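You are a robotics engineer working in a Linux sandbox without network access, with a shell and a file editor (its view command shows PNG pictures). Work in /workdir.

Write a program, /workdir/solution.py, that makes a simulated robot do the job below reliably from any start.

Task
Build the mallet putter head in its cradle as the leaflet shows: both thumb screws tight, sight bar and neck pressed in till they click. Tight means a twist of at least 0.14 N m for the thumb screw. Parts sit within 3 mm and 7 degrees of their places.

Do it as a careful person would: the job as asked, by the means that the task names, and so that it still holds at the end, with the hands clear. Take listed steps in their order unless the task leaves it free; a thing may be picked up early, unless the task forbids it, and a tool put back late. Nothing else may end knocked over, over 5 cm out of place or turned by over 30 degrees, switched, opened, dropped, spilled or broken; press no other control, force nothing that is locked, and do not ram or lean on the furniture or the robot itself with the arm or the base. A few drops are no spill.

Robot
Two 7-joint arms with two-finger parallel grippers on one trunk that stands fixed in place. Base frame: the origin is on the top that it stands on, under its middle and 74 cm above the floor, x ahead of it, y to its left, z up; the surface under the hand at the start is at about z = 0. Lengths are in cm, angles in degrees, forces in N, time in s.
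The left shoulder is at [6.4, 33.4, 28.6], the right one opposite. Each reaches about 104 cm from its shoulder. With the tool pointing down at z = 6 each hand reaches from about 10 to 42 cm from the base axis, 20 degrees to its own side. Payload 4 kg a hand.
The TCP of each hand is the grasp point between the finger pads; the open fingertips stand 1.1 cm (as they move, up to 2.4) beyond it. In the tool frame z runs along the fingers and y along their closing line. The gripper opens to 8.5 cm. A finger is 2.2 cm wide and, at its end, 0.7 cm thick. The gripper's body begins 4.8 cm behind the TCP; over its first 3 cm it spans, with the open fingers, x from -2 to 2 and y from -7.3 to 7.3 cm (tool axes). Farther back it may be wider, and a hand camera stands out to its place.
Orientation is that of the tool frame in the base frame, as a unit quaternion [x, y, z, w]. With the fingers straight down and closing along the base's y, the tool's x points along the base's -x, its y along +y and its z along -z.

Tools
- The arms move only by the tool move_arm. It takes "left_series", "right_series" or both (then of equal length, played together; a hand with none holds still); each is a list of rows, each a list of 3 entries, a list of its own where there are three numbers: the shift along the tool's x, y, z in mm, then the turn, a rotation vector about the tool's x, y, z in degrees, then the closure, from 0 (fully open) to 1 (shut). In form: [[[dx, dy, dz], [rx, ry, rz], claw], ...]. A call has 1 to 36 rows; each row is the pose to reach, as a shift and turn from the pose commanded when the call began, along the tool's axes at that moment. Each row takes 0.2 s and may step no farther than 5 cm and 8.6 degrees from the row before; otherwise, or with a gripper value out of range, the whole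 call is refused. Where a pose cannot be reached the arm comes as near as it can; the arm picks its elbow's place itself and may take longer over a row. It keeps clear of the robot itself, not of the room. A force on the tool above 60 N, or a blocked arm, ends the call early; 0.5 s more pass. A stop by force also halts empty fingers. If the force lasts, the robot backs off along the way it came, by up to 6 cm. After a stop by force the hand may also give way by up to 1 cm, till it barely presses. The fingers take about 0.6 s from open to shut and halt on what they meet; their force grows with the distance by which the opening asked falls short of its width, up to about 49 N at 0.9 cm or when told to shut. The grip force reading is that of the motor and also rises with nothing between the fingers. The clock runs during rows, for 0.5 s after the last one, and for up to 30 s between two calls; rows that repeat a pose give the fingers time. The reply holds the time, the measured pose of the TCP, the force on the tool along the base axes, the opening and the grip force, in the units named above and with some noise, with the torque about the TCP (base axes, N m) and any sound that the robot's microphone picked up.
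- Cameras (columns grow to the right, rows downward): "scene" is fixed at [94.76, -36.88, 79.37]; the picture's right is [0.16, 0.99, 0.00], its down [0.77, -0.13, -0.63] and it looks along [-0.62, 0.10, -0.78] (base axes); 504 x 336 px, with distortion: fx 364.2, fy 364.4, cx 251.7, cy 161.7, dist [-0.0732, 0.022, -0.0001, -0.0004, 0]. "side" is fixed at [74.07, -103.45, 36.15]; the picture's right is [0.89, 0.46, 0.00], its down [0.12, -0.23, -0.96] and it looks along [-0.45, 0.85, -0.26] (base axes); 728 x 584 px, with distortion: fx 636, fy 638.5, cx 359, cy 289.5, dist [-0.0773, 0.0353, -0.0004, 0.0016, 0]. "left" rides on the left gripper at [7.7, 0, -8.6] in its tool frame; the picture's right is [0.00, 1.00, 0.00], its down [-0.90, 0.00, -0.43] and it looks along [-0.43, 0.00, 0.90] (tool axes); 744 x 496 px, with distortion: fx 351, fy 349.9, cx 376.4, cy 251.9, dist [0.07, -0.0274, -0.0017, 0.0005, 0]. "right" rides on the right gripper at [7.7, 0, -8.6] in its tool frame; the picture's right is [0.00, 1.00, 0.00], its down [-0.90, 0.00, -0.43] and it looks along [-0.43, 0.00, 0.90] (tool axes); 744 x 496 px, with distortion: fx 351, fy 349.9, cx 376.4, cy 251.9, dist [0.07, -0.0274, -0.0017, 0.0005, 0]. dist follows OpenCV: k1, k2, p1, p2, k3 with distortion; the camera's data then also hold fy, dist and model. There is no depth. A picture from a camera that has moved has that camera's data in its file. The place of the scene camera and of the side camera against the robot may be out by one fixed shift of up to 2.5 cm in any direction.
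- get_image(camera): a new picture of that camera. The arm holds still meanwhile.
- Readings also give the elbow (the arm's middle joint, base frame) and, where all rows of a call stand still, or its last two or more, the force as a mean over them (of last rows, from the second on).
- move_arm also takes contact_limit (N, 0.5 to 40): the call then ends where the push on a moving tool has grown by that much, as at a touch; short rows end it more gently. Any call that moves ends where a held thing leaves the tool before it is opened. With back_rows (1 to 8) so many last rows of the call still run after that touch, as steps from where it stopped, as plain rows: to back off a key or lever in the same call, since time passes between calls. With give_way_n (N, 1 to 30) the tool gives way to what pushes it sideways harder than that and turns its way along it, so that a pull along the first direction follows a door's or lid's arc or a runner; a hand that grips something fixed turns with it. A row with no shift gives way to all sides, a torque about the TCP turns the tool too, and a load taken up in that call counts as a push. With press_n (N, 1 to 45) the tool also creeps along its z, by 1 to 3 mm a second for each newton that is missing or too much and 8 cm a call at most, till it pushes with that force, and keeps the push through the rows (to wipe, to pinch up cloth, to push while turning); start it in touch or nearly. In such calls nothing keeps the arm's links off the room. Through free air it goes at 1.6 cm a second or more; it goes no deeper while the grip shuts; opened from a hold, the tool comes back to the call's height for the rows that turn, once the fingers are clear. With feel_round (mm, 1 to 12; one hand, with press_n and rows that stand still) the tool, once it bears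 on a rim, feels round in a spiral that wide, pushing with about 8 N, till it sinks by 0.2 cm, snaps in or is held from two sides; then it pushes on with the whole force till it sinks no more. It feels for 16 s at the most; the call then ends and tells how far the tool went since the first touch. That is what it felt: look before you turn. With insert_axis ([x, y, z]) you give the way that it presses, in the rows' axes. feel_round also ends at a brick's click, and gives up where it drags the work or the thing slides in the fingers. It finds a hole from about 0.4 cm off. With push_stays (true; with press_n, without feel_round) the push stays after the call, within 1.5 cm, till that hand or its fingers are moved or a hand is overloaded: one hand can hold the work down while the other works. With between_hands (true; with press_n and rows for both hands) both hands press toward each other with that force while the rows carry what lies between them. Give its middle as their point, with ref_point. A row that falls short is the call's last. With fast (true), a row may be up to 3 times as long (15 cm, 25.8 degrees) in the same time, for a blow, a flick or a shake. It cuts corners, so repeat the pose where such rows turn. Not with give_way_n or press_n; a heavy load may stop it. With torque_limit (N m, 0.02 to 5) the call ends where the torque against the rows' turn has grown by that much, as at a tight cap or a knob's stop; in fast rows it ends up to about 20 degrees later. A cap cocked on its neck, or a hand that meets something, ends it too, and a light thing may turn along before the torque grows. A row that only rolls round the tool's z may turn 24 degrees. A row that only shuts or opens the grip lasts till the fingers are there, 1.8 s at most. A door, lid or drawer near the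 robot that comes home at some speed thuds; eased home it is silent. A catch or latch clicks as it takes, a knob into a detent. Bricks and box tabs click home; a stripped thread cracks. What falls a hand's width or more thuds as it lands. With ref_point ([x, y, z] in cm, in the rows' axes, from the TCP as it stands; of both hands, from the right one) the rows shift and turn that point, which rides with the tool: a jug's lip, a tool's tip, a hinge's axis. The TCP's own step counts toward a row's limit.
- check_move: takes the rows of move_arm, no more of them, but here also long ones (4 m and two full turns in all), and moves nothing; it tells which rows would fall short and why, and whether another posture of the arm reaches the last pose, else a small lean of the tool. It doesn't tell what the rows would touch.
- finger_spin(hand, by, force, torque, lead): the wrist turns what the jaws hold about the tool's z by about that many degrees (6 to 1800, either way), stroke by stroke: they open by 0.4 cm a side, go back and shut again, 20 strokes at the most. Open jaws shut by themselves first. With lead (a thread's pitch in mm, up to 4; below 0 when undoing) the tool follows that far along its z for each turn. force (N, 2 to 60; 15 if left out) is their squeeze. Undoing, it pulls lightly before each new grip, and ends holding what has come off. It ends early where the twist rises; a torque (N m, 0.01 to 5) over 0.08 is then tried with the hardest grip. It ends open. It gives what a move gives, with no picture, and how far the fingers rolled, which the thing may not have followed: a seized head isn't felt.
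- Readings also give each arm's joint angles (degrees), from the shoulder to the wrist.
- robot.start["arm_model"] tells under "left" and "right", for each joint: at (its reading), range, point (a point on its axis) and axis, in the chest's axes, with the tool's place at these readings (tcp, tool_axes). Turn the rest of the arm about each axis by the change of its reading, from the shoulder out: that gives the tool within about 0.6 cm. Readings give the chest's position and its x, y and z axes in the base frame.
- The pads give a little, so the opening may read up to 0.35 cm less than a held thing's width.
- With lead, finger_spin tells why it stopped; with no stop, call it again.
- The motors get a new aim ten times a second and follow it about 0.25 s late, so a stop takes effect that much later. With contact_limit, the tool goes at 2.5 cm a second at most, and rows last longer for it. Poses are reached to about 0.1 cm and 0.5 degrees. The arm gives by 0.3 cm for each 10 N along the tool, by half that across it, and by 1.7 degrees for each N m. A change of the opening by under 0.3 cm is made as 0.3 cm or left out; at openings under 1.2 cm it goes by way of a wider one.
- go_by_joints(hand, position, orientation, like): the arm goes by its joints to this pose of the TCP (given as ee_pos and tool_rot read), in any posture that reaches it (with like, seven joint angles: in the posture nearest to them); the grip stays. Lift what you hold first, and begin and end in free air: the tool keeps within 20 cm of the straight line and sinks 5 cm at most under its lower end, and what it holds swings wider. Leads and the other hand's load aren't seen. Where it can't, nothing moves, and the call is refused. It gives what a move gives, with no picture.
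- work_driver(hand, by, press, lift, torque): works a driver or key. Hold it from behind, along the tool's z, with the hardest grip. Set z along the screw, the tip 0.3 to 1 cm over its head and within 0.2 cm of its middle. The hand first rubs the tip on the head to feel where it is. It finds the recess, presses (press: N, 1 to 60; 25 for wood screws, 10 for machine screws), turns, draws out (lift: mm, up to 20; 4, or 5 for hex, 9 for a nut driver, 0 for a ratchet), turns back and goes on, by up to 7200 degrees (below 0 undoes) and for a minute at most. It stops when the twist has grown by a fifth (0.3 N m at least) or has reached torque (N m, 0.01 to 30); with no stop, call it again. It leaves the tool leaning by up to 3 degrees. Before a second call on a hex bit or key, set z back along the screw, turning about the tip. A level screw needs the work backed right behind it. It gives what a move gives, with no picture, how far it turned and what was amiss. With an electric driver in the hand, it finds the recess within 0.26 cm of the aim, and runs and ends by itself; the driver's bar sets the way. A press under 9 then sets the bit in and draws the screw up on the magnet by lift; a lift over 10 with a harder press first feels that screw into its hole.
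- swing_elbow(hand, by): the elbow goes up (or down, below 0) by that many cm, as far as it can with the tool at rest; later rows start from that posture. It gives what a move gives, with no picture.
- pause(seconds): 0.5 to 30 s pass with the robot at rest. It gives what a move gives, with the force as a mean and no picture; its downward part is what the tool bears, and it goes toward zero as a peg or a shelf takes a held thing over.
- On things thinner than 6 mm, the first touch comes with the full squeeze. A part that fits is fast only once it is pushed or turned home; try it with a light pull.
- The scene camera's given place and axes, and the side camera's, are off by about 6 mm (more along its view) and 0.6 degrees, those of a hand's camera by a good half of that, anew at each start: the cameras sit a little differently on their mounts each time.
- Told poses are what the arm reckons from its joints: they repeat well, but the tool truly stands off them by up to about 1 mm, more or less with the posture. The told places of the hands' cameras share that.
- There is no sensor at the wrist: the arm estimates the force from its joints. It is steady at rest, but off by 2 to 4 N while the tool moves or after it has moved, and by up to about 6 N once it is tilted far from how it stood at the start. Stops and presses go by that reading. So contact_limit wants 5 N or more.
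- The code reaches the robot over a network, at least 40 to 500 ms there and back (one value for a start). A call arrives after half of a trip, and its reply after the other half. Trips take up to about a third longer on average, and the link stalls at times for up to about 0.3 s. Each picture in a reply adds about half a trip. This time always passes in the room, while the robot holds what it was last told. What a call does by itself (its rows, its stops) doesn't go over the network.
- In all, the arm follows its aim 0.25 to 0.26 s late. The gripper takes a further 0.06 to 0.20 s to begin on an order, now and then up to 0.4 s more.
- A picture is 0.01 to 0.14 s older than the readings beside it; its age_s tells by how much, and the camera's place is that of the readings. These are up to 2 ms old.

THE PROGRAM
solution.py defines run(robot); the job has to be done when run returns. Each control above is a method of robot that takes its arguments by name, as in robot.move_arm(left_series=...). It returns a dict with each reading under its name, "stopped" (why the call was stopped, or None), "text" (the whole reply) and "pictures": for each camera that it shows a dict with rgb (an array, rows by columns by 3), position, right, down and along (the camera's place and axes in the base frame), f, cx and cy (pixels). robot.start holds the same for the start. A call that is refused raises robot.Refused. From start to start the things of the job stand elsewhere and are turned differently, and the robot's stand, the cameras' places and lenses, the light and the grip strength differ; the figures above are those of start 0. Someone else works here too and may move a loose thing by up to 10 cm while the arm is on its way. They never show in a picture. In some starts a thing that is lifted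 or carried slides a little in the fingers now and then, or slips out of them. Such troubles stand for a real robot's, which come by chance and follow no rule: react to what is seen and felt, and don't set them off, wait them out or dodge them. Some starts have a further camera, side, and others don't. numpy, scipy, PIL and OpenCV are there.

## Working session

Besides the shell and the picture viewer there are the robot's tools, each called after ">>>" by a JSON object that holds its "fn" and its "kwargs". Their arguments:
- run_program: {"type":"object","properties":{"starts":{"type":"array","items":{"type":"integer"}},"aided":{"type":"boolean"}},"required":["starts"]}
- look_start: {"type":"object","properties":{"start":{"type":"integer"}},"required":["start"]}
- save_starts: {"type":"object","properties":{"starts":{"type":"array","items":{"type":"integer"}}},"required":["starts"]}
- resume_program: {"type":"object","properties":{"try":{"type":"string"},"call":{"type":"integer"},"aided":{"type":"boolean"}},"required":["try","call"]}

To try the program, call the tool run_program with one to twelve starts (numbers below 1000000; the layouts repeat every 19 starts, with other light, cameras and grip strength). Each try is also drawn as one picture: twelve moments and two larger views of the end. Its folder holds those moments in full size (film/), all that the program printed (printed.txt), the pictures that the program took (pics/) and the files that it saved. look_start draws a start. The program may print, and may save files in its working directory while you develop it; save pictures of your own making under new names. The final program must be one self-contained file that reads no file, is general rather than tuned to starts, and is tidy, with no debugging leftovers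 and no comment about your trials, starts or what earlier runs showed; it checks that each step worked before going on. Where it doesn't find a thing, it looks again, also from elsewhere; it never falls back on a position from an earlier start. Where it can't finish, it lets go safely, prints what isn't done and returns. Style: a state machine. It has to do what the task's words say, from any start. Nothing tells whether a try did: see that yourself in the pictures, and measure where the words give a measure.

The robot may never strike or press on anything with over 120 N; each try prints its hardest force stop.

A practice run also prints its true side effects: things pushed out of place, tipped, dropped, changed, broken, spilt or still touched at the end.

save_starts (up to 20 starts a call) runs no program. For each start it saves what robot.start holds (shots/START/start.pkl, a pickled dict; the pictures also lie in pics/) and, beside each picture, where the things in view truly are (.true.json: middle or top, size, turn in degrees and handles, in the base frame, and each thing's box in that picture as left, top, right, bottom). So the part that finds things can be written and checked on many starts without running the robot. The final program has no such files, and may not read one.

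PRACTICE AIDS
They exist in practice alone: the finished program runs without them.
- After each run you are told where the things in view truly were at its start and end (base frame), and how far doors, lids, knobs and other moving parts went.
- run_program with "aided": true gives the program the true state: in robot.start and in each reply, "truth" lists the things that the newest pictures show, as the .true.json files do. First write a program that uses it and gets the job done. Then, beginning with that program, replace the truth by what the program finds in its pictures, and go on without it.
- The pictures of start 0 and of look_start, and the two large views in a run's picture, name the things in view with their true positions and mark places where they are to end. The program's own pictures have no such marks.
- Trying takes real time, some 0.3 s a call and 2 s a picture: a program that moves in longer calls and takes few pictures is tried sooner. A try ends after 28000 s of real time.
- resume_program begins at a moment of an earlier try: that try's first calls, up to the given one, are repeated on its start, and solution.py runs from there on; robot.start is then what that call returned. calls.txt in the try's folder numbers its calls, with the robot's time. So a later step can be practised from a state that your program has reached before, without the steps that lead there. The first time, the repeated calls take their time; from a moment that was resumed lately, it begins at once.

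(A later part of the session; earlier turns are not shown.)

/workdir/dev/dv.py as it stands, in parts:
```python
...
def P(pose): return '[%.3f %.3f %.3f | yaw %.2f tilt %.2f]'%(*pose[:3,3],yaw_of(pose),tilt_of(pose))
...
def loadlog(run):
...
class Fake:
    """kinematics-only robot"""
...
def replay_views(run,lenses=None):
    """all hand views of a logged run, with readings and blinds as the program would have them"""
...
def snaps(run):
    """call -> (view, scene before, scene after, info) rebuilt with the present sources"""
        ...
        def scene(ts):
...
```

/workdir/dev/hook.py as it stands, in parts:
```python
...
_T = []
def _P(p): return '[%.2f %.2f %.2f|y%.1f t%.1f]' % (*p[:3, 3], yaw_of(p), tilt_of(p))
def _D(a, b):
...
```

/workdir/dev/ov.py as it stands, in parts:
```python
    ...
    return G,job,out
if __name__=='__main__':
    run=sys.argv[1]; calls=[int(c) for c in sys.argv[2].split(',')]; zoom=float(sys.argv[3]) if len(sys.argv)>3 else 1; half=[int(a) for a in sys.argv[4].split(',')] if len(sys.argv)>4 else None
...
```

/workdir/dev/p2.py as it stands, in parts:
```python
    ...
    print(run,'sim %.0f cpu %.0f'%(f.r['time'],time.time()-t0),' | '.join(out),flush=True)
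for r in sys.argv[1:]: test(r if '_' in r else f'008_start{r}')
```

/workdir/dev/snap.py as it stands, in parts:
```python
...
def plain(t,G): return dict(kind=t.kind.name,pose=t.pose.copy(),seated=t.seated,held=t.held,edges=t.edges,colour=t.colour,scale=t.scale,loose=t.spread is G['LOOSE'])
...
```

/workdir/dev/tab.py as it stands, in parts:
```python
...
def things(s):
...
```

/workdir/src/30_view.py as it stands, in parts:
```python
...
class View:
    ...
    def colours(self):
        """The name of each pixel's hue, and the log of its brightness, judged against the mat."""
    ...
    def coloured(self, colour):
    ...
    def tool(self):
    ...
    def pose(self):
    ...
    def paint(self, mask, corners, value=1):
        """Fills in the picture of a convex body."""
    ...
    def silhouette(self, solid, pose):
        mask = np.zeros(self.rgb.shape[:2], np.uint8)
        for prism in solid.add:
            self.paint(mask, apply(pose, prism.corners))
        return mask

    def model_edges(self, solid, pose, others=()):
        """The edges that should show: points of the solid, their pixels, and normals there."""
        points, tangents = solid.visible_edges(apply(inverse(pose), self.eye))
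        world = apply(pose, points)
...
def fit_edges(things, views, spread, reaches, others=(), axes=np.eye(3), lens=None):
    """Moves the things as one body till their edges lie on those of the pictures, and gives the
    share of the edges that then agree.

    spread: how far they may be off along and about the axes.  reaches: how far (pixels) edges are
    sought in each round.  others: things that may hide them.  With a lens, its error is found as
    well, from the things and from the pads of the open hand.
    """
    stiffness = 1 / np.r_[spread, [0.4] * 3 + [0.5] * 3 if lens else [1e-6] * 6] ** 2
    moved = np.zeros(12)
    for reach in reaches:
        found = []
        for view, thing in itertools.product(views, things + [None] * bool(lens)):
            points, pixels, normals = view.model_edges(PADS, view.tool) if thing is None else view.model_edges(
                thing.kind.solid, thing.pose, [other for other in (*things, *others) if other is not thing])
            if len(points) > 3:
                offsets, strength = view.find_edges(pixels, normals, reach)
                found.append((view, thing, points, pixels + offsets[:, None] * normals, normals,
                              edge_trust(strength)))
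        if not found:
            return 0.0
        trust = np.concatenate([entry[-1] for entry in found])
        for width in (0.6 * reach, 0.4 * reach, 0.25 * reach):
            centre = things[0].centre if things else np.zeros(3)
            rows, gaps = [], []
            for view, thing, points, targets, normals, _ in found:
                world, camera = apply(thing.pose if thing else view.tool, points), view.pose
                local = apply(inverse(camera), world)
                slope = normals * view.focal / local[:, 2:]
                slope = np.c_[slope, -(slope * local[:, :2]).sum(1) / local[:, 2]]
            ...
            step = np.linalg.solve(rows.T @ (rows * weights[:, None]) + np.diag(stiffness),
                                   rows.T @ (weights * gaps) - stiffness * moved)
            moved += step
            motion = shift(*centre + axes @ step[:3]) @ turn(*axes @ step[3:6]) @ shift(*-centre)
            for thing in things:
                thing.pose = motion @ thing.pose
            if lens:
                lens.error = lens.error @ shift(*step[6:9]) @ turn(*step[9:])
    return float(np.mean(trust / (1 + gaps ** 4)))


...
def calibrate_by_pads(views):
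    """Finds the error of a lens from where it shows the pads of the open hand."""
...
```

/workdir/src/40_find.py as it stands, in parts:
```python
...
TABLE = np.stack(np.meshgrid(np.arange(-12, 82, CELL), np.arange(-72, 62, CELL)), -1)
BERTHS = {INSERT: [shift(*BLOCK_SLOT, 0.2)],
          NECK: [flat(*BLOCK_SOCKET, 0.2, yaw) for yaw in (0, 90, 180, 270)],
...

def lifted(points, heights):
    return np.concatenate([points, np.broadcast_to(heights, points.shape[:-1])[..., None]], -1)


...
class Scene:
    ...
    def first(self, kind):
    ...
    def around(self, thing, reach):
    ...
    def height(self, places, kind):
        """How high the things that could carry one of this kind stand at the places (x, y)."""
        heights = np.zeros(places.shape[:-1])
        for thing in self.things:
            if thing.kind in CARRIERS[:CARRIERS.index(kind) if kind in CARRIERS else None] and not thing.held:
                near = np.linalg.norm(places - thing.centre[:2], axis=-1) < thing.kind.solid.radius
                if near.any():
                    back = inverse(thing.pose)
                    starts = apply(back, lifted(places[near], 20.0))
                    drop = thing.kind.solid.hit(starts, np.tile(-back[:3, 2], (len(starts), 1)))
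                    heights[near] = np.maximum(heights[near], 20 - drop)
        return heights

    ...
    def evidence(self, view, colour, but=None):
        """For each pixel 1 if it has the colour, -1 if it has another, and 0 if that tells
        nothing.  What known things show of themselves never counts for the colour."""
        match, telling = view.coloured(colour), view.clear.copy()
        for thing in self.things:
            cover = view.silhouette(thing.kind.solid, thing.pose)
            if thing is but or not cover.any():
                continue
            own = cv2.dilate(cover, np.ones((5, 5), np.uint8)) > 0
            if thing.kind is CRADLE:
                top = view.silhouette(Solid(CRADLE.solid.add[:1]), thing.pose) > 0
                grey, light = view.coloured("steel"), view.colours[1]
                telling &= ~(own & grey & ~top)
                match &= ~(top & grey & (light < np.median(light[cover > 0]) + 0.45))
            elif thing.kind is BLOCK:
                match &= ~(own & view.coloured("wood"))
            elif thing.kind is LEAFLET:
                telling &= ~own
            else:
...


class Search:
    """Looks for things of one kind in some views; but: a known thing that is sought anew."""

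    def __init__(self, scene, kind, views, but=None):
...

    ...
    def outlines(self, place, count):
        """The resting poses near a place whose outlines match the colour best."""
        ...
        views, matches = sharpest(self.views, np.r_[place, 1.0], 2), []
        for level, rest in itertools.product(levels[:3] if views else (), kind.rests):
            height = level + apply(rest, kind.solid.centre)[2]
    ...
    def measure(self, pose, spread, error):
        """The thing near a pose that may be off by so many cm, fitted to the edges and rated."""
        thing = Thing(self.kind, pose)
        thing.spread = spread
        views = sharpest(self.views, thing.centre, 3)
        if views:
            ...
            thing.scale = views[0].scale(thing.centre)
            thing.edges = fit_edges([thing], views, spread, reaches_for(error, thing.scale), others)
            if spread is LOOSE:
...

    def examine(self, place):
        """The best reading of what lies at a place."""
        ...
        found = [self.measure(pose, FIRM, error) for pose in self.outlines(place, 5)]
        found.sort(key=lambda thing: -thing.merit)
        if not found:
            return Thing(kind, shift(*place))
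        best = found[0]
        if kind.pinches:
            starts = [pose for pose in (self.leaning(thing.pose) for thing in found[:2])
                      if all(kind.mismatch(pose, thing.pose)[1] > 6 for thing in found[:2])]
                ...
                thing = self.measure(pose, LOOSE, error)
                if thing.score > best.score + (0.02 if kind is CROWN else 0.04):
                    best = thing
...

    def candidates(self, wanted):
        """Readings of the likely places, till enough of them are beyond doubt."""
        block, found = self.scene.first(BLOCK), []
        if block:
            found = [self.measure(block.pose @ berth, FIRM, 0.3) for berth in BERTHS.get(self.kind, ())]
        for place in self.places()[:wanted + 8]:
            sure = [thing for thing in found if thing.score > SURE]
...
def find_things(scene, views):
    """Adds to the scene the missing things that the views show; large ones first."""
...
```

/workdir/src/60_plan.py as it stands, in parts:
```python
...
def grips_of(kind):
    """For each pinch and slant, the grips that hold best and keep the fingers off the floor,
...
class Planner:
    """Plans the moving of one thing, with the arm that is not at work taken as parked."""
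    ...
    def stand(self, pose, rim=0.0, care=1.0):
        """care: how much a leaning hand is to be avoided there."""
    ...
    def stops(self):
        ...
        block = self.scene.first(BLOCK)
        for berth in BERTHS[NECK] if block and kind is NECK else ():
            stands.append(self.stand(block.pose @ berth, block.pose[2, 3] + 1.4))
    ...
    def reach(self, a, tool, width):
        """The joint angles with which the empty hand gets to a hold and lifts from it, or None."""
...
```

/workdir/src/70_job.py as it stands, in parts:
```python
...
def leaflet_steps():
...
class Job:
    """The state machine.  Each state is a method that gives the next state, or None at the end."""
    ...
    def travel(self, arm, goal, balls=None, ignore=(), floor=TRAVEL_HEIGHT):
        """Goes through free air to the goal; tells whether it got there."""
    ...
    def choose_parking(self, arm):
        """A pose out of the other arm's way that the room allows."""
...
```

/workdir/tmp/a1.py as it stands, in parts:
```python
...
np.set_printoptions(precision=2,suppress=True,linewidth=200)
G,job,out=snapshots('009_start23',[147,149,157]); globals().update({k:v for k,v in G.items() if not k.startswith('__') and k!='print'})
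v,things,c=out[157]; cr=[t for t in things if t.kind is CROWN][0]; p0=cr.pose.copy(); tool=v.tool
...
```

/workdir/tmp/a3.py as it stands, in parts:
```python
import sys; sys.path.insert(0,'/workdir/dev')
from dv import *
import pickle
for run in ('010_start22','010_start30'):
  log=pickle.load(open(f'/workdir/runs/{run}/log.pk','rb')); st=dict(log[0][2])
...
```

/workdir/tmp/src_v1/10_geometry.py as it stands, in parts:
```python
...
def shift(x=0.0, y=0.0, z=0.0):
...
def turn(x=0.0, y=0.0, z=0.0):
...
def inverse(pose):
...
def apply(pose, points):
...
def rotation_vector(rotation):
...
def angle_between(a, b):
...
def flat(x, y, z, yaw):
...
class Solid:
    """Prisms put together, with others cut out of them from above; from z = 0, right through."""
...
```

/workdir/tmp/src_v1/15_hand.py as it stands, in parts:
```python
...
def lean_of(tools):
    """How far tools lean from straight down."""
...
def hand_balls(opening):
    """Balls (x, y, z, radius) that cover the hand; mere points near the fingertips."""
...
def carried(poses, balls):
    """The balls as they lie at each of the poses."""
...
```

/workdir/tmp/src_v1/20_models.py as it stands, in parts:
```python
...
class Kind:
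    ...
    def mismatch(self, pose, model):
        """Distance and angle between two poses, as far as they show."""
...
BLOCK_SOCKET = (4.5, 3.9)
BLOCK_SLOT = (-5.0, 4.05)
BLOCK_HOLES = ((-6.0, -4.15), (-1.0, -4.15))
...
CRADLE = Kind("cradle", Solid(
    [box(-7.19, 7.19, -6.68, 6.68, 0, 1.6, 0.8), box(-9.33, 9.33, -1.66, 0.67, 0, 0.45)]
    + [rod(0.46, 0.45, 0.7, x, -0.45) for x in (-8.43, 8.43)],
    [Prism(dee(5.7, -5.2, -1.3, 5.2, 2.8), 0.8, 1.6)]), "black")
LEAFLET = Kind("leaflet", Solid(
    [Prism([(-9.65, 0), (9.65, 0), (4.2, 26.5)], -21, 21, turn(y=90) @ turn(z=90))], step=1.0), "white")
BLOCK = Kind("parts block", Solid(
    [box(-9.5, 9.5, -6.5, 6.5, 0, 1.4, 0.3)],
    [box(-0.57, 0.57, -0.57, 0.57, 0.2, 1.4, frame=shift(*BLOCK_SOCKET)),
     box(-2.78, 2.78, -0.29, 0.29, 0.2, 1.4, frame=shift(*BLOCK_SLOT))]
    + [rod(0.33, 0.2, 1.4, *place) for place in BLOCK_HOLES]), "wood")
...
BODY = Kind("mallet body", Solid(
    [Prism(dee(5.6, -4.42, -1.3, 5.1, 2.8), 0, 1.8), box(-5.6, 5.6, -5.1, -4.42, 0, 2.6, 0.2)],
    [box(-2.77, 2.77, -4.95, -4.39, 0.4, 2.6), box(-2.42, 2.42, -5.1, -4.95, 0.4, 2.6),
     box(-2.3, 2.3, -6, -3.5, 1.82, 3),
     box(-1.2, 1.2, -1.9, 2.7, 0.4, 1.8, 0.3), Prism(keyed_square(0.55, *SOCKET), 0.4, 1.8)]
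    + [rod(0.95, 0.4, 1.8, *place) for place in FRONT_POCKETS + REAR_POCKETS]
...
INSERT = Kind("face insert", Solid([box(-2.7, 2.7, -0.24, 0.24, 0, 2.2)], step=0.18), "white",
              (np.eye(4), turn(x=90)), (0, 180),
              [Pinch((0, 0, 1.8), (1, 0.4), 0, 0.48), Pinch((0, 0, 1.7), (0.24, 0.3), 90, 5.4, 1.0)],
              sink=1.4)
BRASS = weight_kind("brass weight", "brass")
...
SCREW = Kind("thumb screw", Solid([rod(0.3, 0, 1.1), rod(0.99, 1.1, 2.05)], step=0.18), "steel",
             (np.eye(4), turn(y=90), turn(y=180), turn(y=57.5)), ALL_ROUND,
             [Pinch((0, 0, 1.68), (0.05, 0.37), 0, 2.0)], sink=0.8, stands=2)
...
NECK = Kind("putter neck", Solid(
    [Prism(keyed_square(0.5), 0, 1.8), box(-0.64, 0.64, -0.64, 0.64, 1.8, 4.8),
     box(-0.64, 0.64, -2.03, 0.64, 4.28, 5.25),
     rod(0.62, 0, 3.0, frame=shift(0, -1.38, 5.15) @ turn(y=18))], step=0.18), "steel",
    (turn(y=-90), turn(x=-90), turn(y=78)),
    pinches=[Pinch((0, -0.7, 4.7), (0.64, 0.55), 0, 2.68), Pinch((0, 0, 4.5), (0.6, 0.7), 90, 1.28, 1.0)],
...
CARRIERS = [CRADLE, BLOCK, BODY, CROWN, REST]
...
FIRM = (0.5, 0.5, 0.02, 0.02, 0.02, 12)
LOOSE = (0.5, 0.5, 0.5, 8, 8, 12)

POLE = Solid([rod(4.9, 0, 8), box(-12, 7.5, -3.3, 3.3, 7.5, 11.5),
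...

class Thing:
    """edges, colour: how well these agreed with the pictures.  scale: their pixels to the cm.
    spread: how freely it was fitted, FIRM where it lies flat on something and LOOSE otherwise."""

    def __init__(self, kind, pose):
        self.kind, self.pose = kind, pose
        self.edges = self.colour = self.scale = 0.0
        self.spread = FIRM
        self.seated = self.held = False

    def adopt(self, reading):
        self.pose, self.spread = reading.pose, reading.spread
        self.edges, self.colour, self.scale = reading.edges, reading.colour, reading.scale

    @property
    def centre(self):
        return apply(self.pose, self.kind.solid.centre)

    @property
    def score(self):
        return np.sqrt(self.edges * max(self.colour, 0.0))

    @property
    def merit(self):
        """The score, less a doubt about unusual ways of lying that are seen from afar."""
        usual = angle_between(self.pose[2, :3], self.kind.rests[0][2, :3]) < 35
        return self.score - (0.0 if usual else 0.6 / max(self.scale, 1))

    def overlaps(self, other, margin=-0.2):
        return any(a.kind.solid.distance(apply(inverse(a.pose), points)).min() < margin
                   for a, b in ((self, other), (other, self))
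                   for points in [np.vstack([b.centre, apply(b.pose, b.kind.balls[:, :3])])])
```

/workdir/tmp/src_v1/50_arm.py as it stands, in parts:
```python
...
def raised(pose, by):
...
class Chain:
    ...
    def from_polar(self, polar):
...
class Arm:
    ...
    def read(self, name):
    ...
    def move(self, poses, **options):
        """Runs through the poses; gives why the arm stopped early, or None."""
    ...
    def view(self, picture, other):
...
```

```bash
cd /workdir && cat > tmp/a4.py <<'EOF'
import sys; sys.path.insert(0,'/workdir/dev')
from dv import *
steps={s.name:s for s in leaflet_steps()}; names=list(steps)
res={}
for run in ('010_start30','010_start22','009_start23'):
    S,get=snaps(run)
    for i,s in S.items():
        if s['state']!='check': continue
        v,b,a=get(i); k=names.index(s['step'])
        for lab,st in (('in',steps[names[k]]),)+((('out',steps[names[k+1]]),) if k<10 else ()):
            if a.first(st.base) is None or not a.first(st.base).seated: continue
            seat=a.first(st.base).pose@shift(*st.place); but=a.things[s['part']] if lab=='in' else None
            t=Search(a,st.kind,[v],but).measure(seat,(.1,.1,.05,1,1,2),.2)
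            res.setdefault(st.kind.name,{}).setdefault(lab,[]).append('%.2f/%.2f d%.2f'%(t.edges,t.colour,st.kind.mismatch(t.pose,seat)[0]))
for k,r in res.items():
    for lab,x in r.items(): print(k,lab,' '.join(x))
S,get=snaps('010_start22'); v,b,a=get(13); w=a.things[S[13]['part']]; se=Search(a,BRASS,[v],w)
for p in se.outlines(w.centre[:2],8):
    t=se.measure(p,FIRM,.4); n=len(v.model_edges(BRASS.solid,t.pose,a.around(w,.5))[0]); print(P(t.pose),'%.2f %.2f'%(t.edges,t.colour),n)
v,b,a=get(365); n=b.things[S[365]['part']]; se=Search(b,NECK,[v],n)
for rx,ry in itertools.product((-6,0,6),repeat=2):
    t=se.measure(n.pose@shift(z=.6)@turn(rx,ry)@shift(z=-.6),(.3,.3,.03,6,6,8),.4); print(rx,ry,'%.2f %.2f'%(t.edges,t.colour),rotation_vector((inverse(n.pose)@t.pose)[:3,:3]).round(1),end=' | ')
EOF
export OMP_NUM_THREADS=1 OPENBLAS_NUM_THREADS=1; python3 tmp/a4.py
```

```text
mallet body in 0.83/0.31 d0.08 0.83/0.17 d0.07 0.82/0.24 d0.01
face insert out 0.43/0.00 d0.09 0.36/0.00 d0.05 0.31/0.00 d0.04
face insert in 0.86/0.09 d0.02 0.91/-0.00 d0.04 0.91/0.11 d0.01
brass weight out 0.39/0.00 d0.03 0.29/0.00 d0.04 0.39/0.00 d0.06 0.45/0.00 d0.05 0.48/0.00 d0.05 0.42/0.00 d0.02
brass weight in 0.73/0.30 d0.05 0.59/0.17 d0.06 0.75/0.29 d0.05 0.68/0.24 d0.04 0.77/0.31 d0.05 0.73/0.29 d0.07
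red weight out 0.44/0.00 d0.04 0.47/0.00 d0.07 0.42/0.00 d0.04 0.49/0.00 d0.05 0.53/0.00 d0.03 0.47/0.00 d0.05
red weight in 0.64/0.33 d0.03 0.79/0.30 d0.04 0.70/0.32 d0.01 0.71/0.28 d0.04 0.71/0.25 d0.07 0.75/0.25 d0.05
crown plate out 0.26/0.30 d0.16 0.32/0.30 d0.16 0.36/0.28 d0.09
crown plate in 0.69/0.79 d0.06 0.78/0.84 d0.12
thumb screw out 0.04/0.00 d0.04 0.00/0.00 d0.00 0.10/0.00 d0.05 0.06/0.00 d0.05
thumb screw in 0.80/0.00 d0.06 0.89/0.00 d0.04 0.81/0.01 d0.07 0.72/0.00 d0.04
sight bar out 0.47/0.00 d0.10 0.29/0.00 d0.10
sight bar in 0.98/-0.03 d0.04 0.78/-0.01 d0.10
putter neck out 0.13/-0.00 d0.03 0.21/0.01 d0.01
putter neck in 0.61/0.66 d0.01
[24.715 -12.425 3.749 | yaw 177.56 tilt 180.00] 0.58 0.68 61
[24.995 -12.320 1.600 | yaw 2.90 tilt 0.00] 0.66 0.52 92
[25.712 -11.889 2.503 | yaw -148.79 tilt 90.00] 0.27 0.68 92
[24.283 -12.693 2.503 | yaw 27.88 tilt 90.00] 0.32 0.64 76
[25.049 -12.300 2.950 | yaw 177.23 tilt 180.00] 0.81 0.44 60
[25.731 -12.237 2.503 | yaw -164.19 tilt 90.00] 0.28 0.59 92
[26.062 -11.884 1.703 | yaw 67.49 tilt 90.00] 0.33 0.53 78
-6 -6 0.20 0.13 [-5.8 -9.3 -1.2] | -6 0 0.21 0.16 [-7.1 -0.5 -3.7] | -6 6 0.16 0.12 [-6.7  5.6 -0.5] | 0 -6 0.21 0.22 [-0.7 -6.5  5. ] | 0 0 0.24 0.28 [-3.9 -0.6 -1.8] | 0 6 0.18 0.22 [0.4 6.1 0.6] | 6 -6 0.39 0.36 [ 3.8 -6.  -1.3] | 6 0 0.63 0.61 [ 4.4  0.1 -3.3] | 6 6 0.43 0.57 [ 5.9  8.7 -2.8] | 
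```

```bash
cd /workdir && python3 - <<'EOF'
s=open('src/30_view.py').read()
s=s.replace('''            self.paint(mask, apply(pose, prism.corners))
        return mask
''','''            self.paint(mask, apply(pose, prism.corners))
        for prism in solid.cut:
            if not prism.low:
                self.paint(mask, apply(pose, prism.corners[len(prism.outline):]), 0)
        return mask
''')
s=s.replace('''    """Moves the things as one body till their edges lie on those of the pictures, and gives the
    share of the edges that then agree.
''','''    """Moves the things as one body till their edges lie on those of the pictures, and gives for
    each point on these edges how well it then agrees, from 0 to 1.
''')
s=s.replace("            return 0.0\n        trust","            return np.zeros(1)\n        trust")
s=s.replace("return float(np.mean(trust / (1 + gaps ** 4)))","return trust / (1 + gaps ** 4)")
open('src/30_view.py','w').write(s)

s=open('src/20_models.py').read()
s=s.replace('''LOOSE = (0.5, 0.5, 0.5, 8, 8, 12)
''','''SHAKY = (0.3, 0.3, 0.03, 6, 6, 8)
LOOSE = (0.5, 0.5, 0.5, 8, 8, 12)
''')
a=s.index('class Thing:'); b=s.index('    def overlaps(')
s=s[:a]+'''class Thing:
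    """matches: how well the points on its edges agreed with the pictures; colour: how well that did.
    scale: their pixels to the cm.  spread: how freely it was fitted; FIRM where it lies flat on
    something, SHAKY in a hole, and LOOSE otherwise."""

    def __init__(self, kind, pose, spread=FIRM):
        self.kind, self.pose, self.spread = kind, pose, spread
        self.matches, self.colour, self.scale = np.zeros(1), 0.0, 0.0
        self.seated = self.held = False

    def adopt(self, reading):
        self.pose, self.spread = reading.pose, reading.spread
        self.matches, self.colour, self.scale = reading.matches, reading.colour, reading.scale

    @property
    def centre(self):
        return apply(self.pose, self.kind.solid.centre)

    @property
    def edges(self):
        return self.matches.mean()

    @property
    def score(self):
        return np.sqrt(self.edges * max(self.colour, 0.0))

    @property
    def merit(self):
        """For choosing between readings of one picture: the score, with a gain for explaining
        more edges and a doubt about unusual ways of lying that are seen from afar."""
        usual = angle_between(self.pose[2, :3], self.kind.rests[0][2, :3]) < 35
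        return self.score + 0.15 * np.log1p(self.matches.sum()) - (0 if usual else 0.6 / max(self.scale, 1))

'''+s[b:]
open('src/20_models.py','w').write(s)

s=open('src/40_find.py').read()
a=s.index('BERTHS = '); b=s.index('def lifted')
s=s[:a]+'''NECK_BERTHS = [flat(*BLOCK_SOCKET, 0.2, yaw) for yaw in (0, 90, 180, 270)]
BERTHS = {INSERT: [shift(*BLOCK_SLOT, 0.2)],
          NECK: [berth @ shift(z=0.6) @ turn(*lean) @ shift(z=-0.6)
                 for berth in NECK_BERTHS for lean in ((0, 0), (5, 0), (4, 4))],
          SCREW: [shift(*place, 0.3) for place in BLOCK_HOLES]}


'''+s[b:]
s=s.replace('''        for thing in self.things:
            if thing.kind in CARRIERS[:CARRIERS.index(kind) if kind in CARRIERS else None] and not thing.held:
''','''        carriers = CARRIERS[:CARRIERS.index(kind) if kind in CARRIERS else None]
        for thing in self.things:
            if thing.seated or thing.kind in carriers and not thing.held:
''')
a=s.index('        match, telling = view.coloured(colour)'); b=s.index('class Search:')
s=s[:a]+'''        plain = np.where(view.coloured(colour), 1, -1).astype(np.float32)
        evidence = plain.copy()
        for thing in sorted(self.things, key=lambda thing: CARRIERS.index(thing.kind) if thing.kind in CARRIERS else 9):
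            cover = view.silhouette(thing.kind.solid, thing.pose)
            if thing is but or not cover.any():
                continue
            area = cv2.dilate(cover, np.ones((5, 5), np.uint8)) > 0
            own = area & view.coloured(thing.kind.colour)
            if thing.kind is CRADLE:
                top = view.silhouette(Solid(CRADLE.solid.add[:1]), thing.pose) > 0
                grey, light = view.coloured("steel"), view.colours[1]
                evidence[area & grey & ~top] = 0
                evidence[top & grey & (light < np.median(light[cover > 0]) + 0.45)] = -1
            elif thing.kind is BODY:
                evidence[own & (plain > 0)] = 0
            elif thing.kind in CARRIERS:
                evidence[cover > 0] = plain[cover > 0]
                evidence[own] = -1
            else:
                evidence[area if thing.kind is LEAFLET else own] = 0
        return evidence * view.clear


'''+s[b:]
s=s.replace('levels[:3] if views','levels[-3:] if views')
s=s.replace('''        thing = Thing(self.kind, pose)
        thing.spread = spread
''','''        thing = Thing(self.kind, pose, spread)
''')
s=s.replace('thing.edges = fit_edges','thing.matches = fit_edges')
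s=s.replace('''        found.sort(key=lambda thing: -thing.merit)
        if not found:
            return Thing(kind, shift(*place))
        best = found[0]
''','''        found.sort(key=lambda thing: -thing.merit)
        best = max(found[:1] + self.in_berths(place) + [Thing(kind, shift(*place))], key=lambda thing: thing.merit)
''')
s=s.replace("        if kind.pinches:\n            starts","        if kind.pinches and found:\n            starts")
s=s.replace("if thing.score > best.score + (0.02","if thing.merit > best.merit + (0.02")
s=s.replace('''    def examine(self, place):''','''    def in_berths(self, place=None):
        """Readings of the holes of the parts block that are meant for the kind, or of those near a place."""
        block = self.scene.first(BLOCK)
        poses = [block.pose @ berth for berth in BERTHS.get(self.kind, ())] if block else []
        return [self.measure(pose, SHAKY if self.kind is NECK else FIRM, 0.4) for pose in poses
                if place is None or np.linalg.norm(pose[:2, 3] - place) < self.kind.solid.radius]

    def examine(self, place):''')
s=s.replace('''        block, found = self.scene.first(BLOCK), []
        if block:
            found = [self.measure(block.pose @ berth, FIRM, 0.3) for berth in BERTHS.get(self.kind, ())]
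''','''        found = self.in_berths()
''')
open('src/40_find.py','w').write(s)
s=open('src/60_plan.py').read()
s=s.replace("BERTHS[NECK] if","NECK_BERTHS if")
open('src/60_plan.py','w').write(s)
EOF
cat > dev/p3.py <<'EOF'
"""why no plan: python3 dev/p3.py start kindword [index]"""
import sys; sys.path.insert(0,'/workdir/dev')
from dv import *
def setup(run):
    log=loadlog(run); vs=replay_views(run)
    for side in('left','right'): calibrate_by_pads([v for v in vs[:4] if v.side==side])
    f=Fake(log[0][2]); job=Job(f); job.look=lambda arm:True; sc=job.scene
    for arm in job.arms: arm.move([raised(arm.tool,max(31-arm.tool[2,3],.1))])
    for arm,i in zip(job.arms,(-1,1)): assert job.travel(arm,arm.chain.from_polar((31,i*25,31,0,0,0)),floor=28)
    find_things(sc,vs[:4]); sc.first(CRADLE).seated=True
    for arm in job.arms: job.choose_parking(arm)
    return job
if __name__=='__main__':
  for spec in sys.argv[1:]:
    st,word=spec.split(':'); job=setup('008_start'+st); sc=job.scene; C=sc.first(CRADLE).pose
    for t in [t for t in sc.things if word in t.kind.name]:
        pl=Planner(sc,job.arms,t); s=pl.stand(t.pose); fin=np.isfinite(s.costs)
        print(spec,P(t.pose),'%.2f'%t.score,'cradle frame',apply(inverse(C),t.centre).round(1),'holds',fin.sum((1,2)),'leans',sorted(set(lean_of(s.tools)[fin.any(0)].round().astype(int).tolist())),
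          'alone',np.isfinite(Planner(sc,job.arms,t,[o for o in sc.things if o.kind is not LEAFLET]).stand(t.pose).costs).sum((1,2)),'near',[(o.kind.name[:6],round(float(np.linalg.norm(o.centre-t.centre)),1)) for o in sc.around(t,2)])
        print('   reach',[sum(pl.reach(a,s.tools[i,g],pl.grips[g].width) is not None for i,g in list(zip(*np.nonzero(fin[a])))[:40]) for a in (0,1)])
EOF
export OMP_NUM_THREADS=1 OPENBLAS_NUM_THREADS=1; python3 dev/p3.py 21:neck 26:neck 27:weight 27:screw | cut -c1-330; python3 - <<'EOF'
import sys; sys.path.insert(0,'/workdir/dev')
from dv import *
for k in (SCREW,BRASS,NECK):
    print(k.name,[(round(float(np.degrees(np.arctan2(np.hypot(*g.pose[:2,2]),-g.pose[2,2])))),g.width,round(float(g.cost),1),''.join(str(i) for i,r in enumerate(k.rests) if lean_of(r@g.pose)<67 and abs((r@g.pose)[2,1])<.1 and carried(r@g.pose,hand_balls(g.width))[0,:,2].min()>.1)) for g in grips_of(k)[::2]])
EOF
```

```text
21:neck [40.265 -25.407 0.627 | yaw -153.08 tilt 90.00] 0.61 cradle frame [1.2 9.6 1.1] holds [0 0] leans [] alone [10 15] near [('cradle', 9.6)]
   reach [0, 0]
26:neck [38.080 -42.078 0.632 | yaw -118.26 tilt 90.00] 0.71 cradle frame [8.2 8.7 1.1] holds [0 0] leans [] alone [ 3 14] near [('cradle', 11.9)]
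   reach [0, 0]
27:weight [19.902 -1.680 0.004 | yaw -1.84 tilt 0.00] 0.78 cradle frame [ -8.3 -10.6   1.1] holds [908 843] leans [0, 15, 30, 45, 60] alone [937 886] near []
   reach [40, 40]
27:weight [22.360 -9.092 0.903 | yaw -17.17 tilt 90.00] 0.73 cradle frame [-1.3 -9.1  0.9] holds [17 17] leans [0, 15, 30, 45] alone [24 24] near [('cradle', 9.2)]
   reach [17, 17]
27:weight [22.382 -14.834 0.905 | yaw -26.34 tilt 90.00] 0.73 cradle frame [ 3.8 -8.   0.9] holds [0 0] leans [] alone [31 19] near [('cradle', 8.8), ('brass ', 4.3)]
   reach [0, 0]
27:weight [21.438 -17.644 0.903 | yaw -23.42 tilt 90.00] 0.65 cradle frame [ 8.1 -8.1  0.9] holds [2 2] leans [45] alone [32 19] near [('cradle', 11.5), ('red we', 4.3)]
   reach [0, 0]
27:screw [32.307 1.824 2.049 | yaw -179.61 tilt 180.00] 0.72 cradle frame [-11.8   1.8   1. ] holds [287 286] leans [0, 15, 30, 45, 60] alone [309 311] near [('cradle', 11.9)]
   reach [36, 38]
27:screw [6.912 -26.085 0.254 | yaw 5.29 tilt 57.50] 0.68 cradle frame [ 16.  -22.7   0.8] holds [42  6] leans [3, 12, 18, 27, 33, 42, 48, 57, 63] alone [42  6] near []
   reach [8, 3]
thumb screw [(180, 2.0, 0.3, '2'), (165, 2.0, 0.5, '2'), (150, 2.0, 0.6, '2'), (135, 2.0, 0.5, '2'), (135, 2.0, 0.1, '1'), (120, 2.0, 0.6, '2'), (120, 2.0, 0.0, '1'), (105, 2.0, 0.0, '13'), (90, 2.0, 0.0, '13'), (75, 2.0, 0.0, '13'), (60, 2.0, 0.0, '013'), (45, 2.0, 0.1, '013'), (45, 2.0, 0.0, '03'), (45, 2.0, 0.9, '013'), (45, 2.0, 0.1, '03'), (30, 2.0, 0.6, '013'), (30, 2.0, 0.1, '013'), (30, 2.0, 0.0, '03'), (30, 2.0, 0.1, '03'), (15, 2.0, 0.0, '03'), (0, 2.0, 0.1, '03'), (0, 2.0, 0.0, '0'), (15, 2.0, 0.0, '0'), (30, 2.0, 0.1, '0'), (30, 2.0, 0.0, '0'), (45, 2.0, 0.1, '0'), (45, 2.0, 0.0, '0'), (60, 2.0, 0.1, '0'), (60, 2.0, 0.0, '0'), (135, 2.0, 0.5, '2'), (150, 2.0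, 0.6, '2'), (165, 2.0, 0.5, '2')]
brass weight [(135, 1.22, 0.5, '1'), (120, 1.22, 0.2, '1'), (105, 1.22, 0.3, '1'), (90, 1.22, 0.3, '1'), (75, 1.22, 0.2, '1'), (45, 1.22, 0.2, '0'), (45, 1.22, 0.5, '01'), (45, 1.22, 0.5, '0'), (30, 1.22, 0.5, '0'), (30, 1.22, 0.2, '0'), (30, 1.22, 0.4, '01'), (15, 1.22, 0.5, '0'), (15, 1.22, 0.1, '0'), (0, 1.22, 0.3, '0'), (0, 1.22, 0.0, '0'), (15, 1.22, 0.1, '0'), (15, 1.22, 0.5, '0'), (30, 1.22, 0.2, '0'), (30, 1.22, 0.5, '0'), (45, 1.22, 0.5, '0'), (45, 1.22, 0.2, '0'), (60, 1.22, 0.6, '0'), (60, 1.22, 0.2, '0'), (180, 1.8, 0.1, '2'), (165, 1.8, 0.0, '2'), (150, 1.8, 0.0, '2'), (135, 1.8, 0.1, '1'), (135, 1.8, 0.4, '12'), (135, 1.8, 0.0, '2'), (120, 1.8, 0.0, '12'), (120, 1.8, 0.0, '2'), (105, 1.8, 0.0, '1'), (90, 1.8, 0.0, '1'), (75, 1.8, 0.0, '1'), (60, 1.8, 0.0, '1'), (45, 1.8, 0.1, '0'), (45, 1.8, 0.1, '1'), (45, 1.8, 0.8, '01'), (30, 1.8, 0.1, '0'), (30, 1.8, 0.1, '1'), (30, 1.8, 0.7, '01'), (15, 1.8, 0.0, '0'), (0, 1.8, 0.1, '0'), (15, 1.8, 0.0, '0'), (30, 1.8, 0.1, '0'), (45, 1.8, 0.1, '0'), (60, 1.8, 0.1, '0'), (135, 1.8, 0.0, '2'), (150, 1.8, 0.0, '2'), (165, 1.8, 0.0, '2')]
putter neck [(120, 2.68, 0.1, '2'), (105, 2.68, 0.1, '2'), (90, 2.68, 0.1, '2'), (75, 2.68, 0.1, '2'), (60, 2.68, 1.0, '2'), (60, 2.68, 0.1, '2'), (45, 2.68, 0.1, '2'), (30, 2.68, 0.1, '2'), (30, 2.68, 0.1, '2'), (15, 2.68, 0.1, '2'), (0, 2.68, 0.1, ''), (15, 2.68, 0.1, ''), (30, 2.68, 0.1, ''), (45, 2.68, 0.7, '0'), (45, 2.68, 0.1, ''), (60, 2.68, 0.6, '0'), (60, 2.68, 0.1, ''), (75, 2.68, 0.5, '0'), (90, 2.68, 0.2, '0'), (105, 2.68, 0.5, '0'), (120, 2.68, 0.6, '0'), (135, 2.68, 0.7, '0'), (150, 2.68, 0.7, '0'), (135, 1.28, 1.9, '1'), (120, 1.28, 1.7, '1'), (105, 1.28, 1.5, '1'), (90, 1.28, 1.2, '1'), (75, 1.28, 1.5, '1'), (60, 1.28, 1.9, '1'), (0, 1.28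, 1.5, ''), (15, 1.28, 1.1, ''), (30, 1.28, 1.1, ''), (45, 1.28, 1.1, ''), (60, 1.28, 1.1, '')]
```

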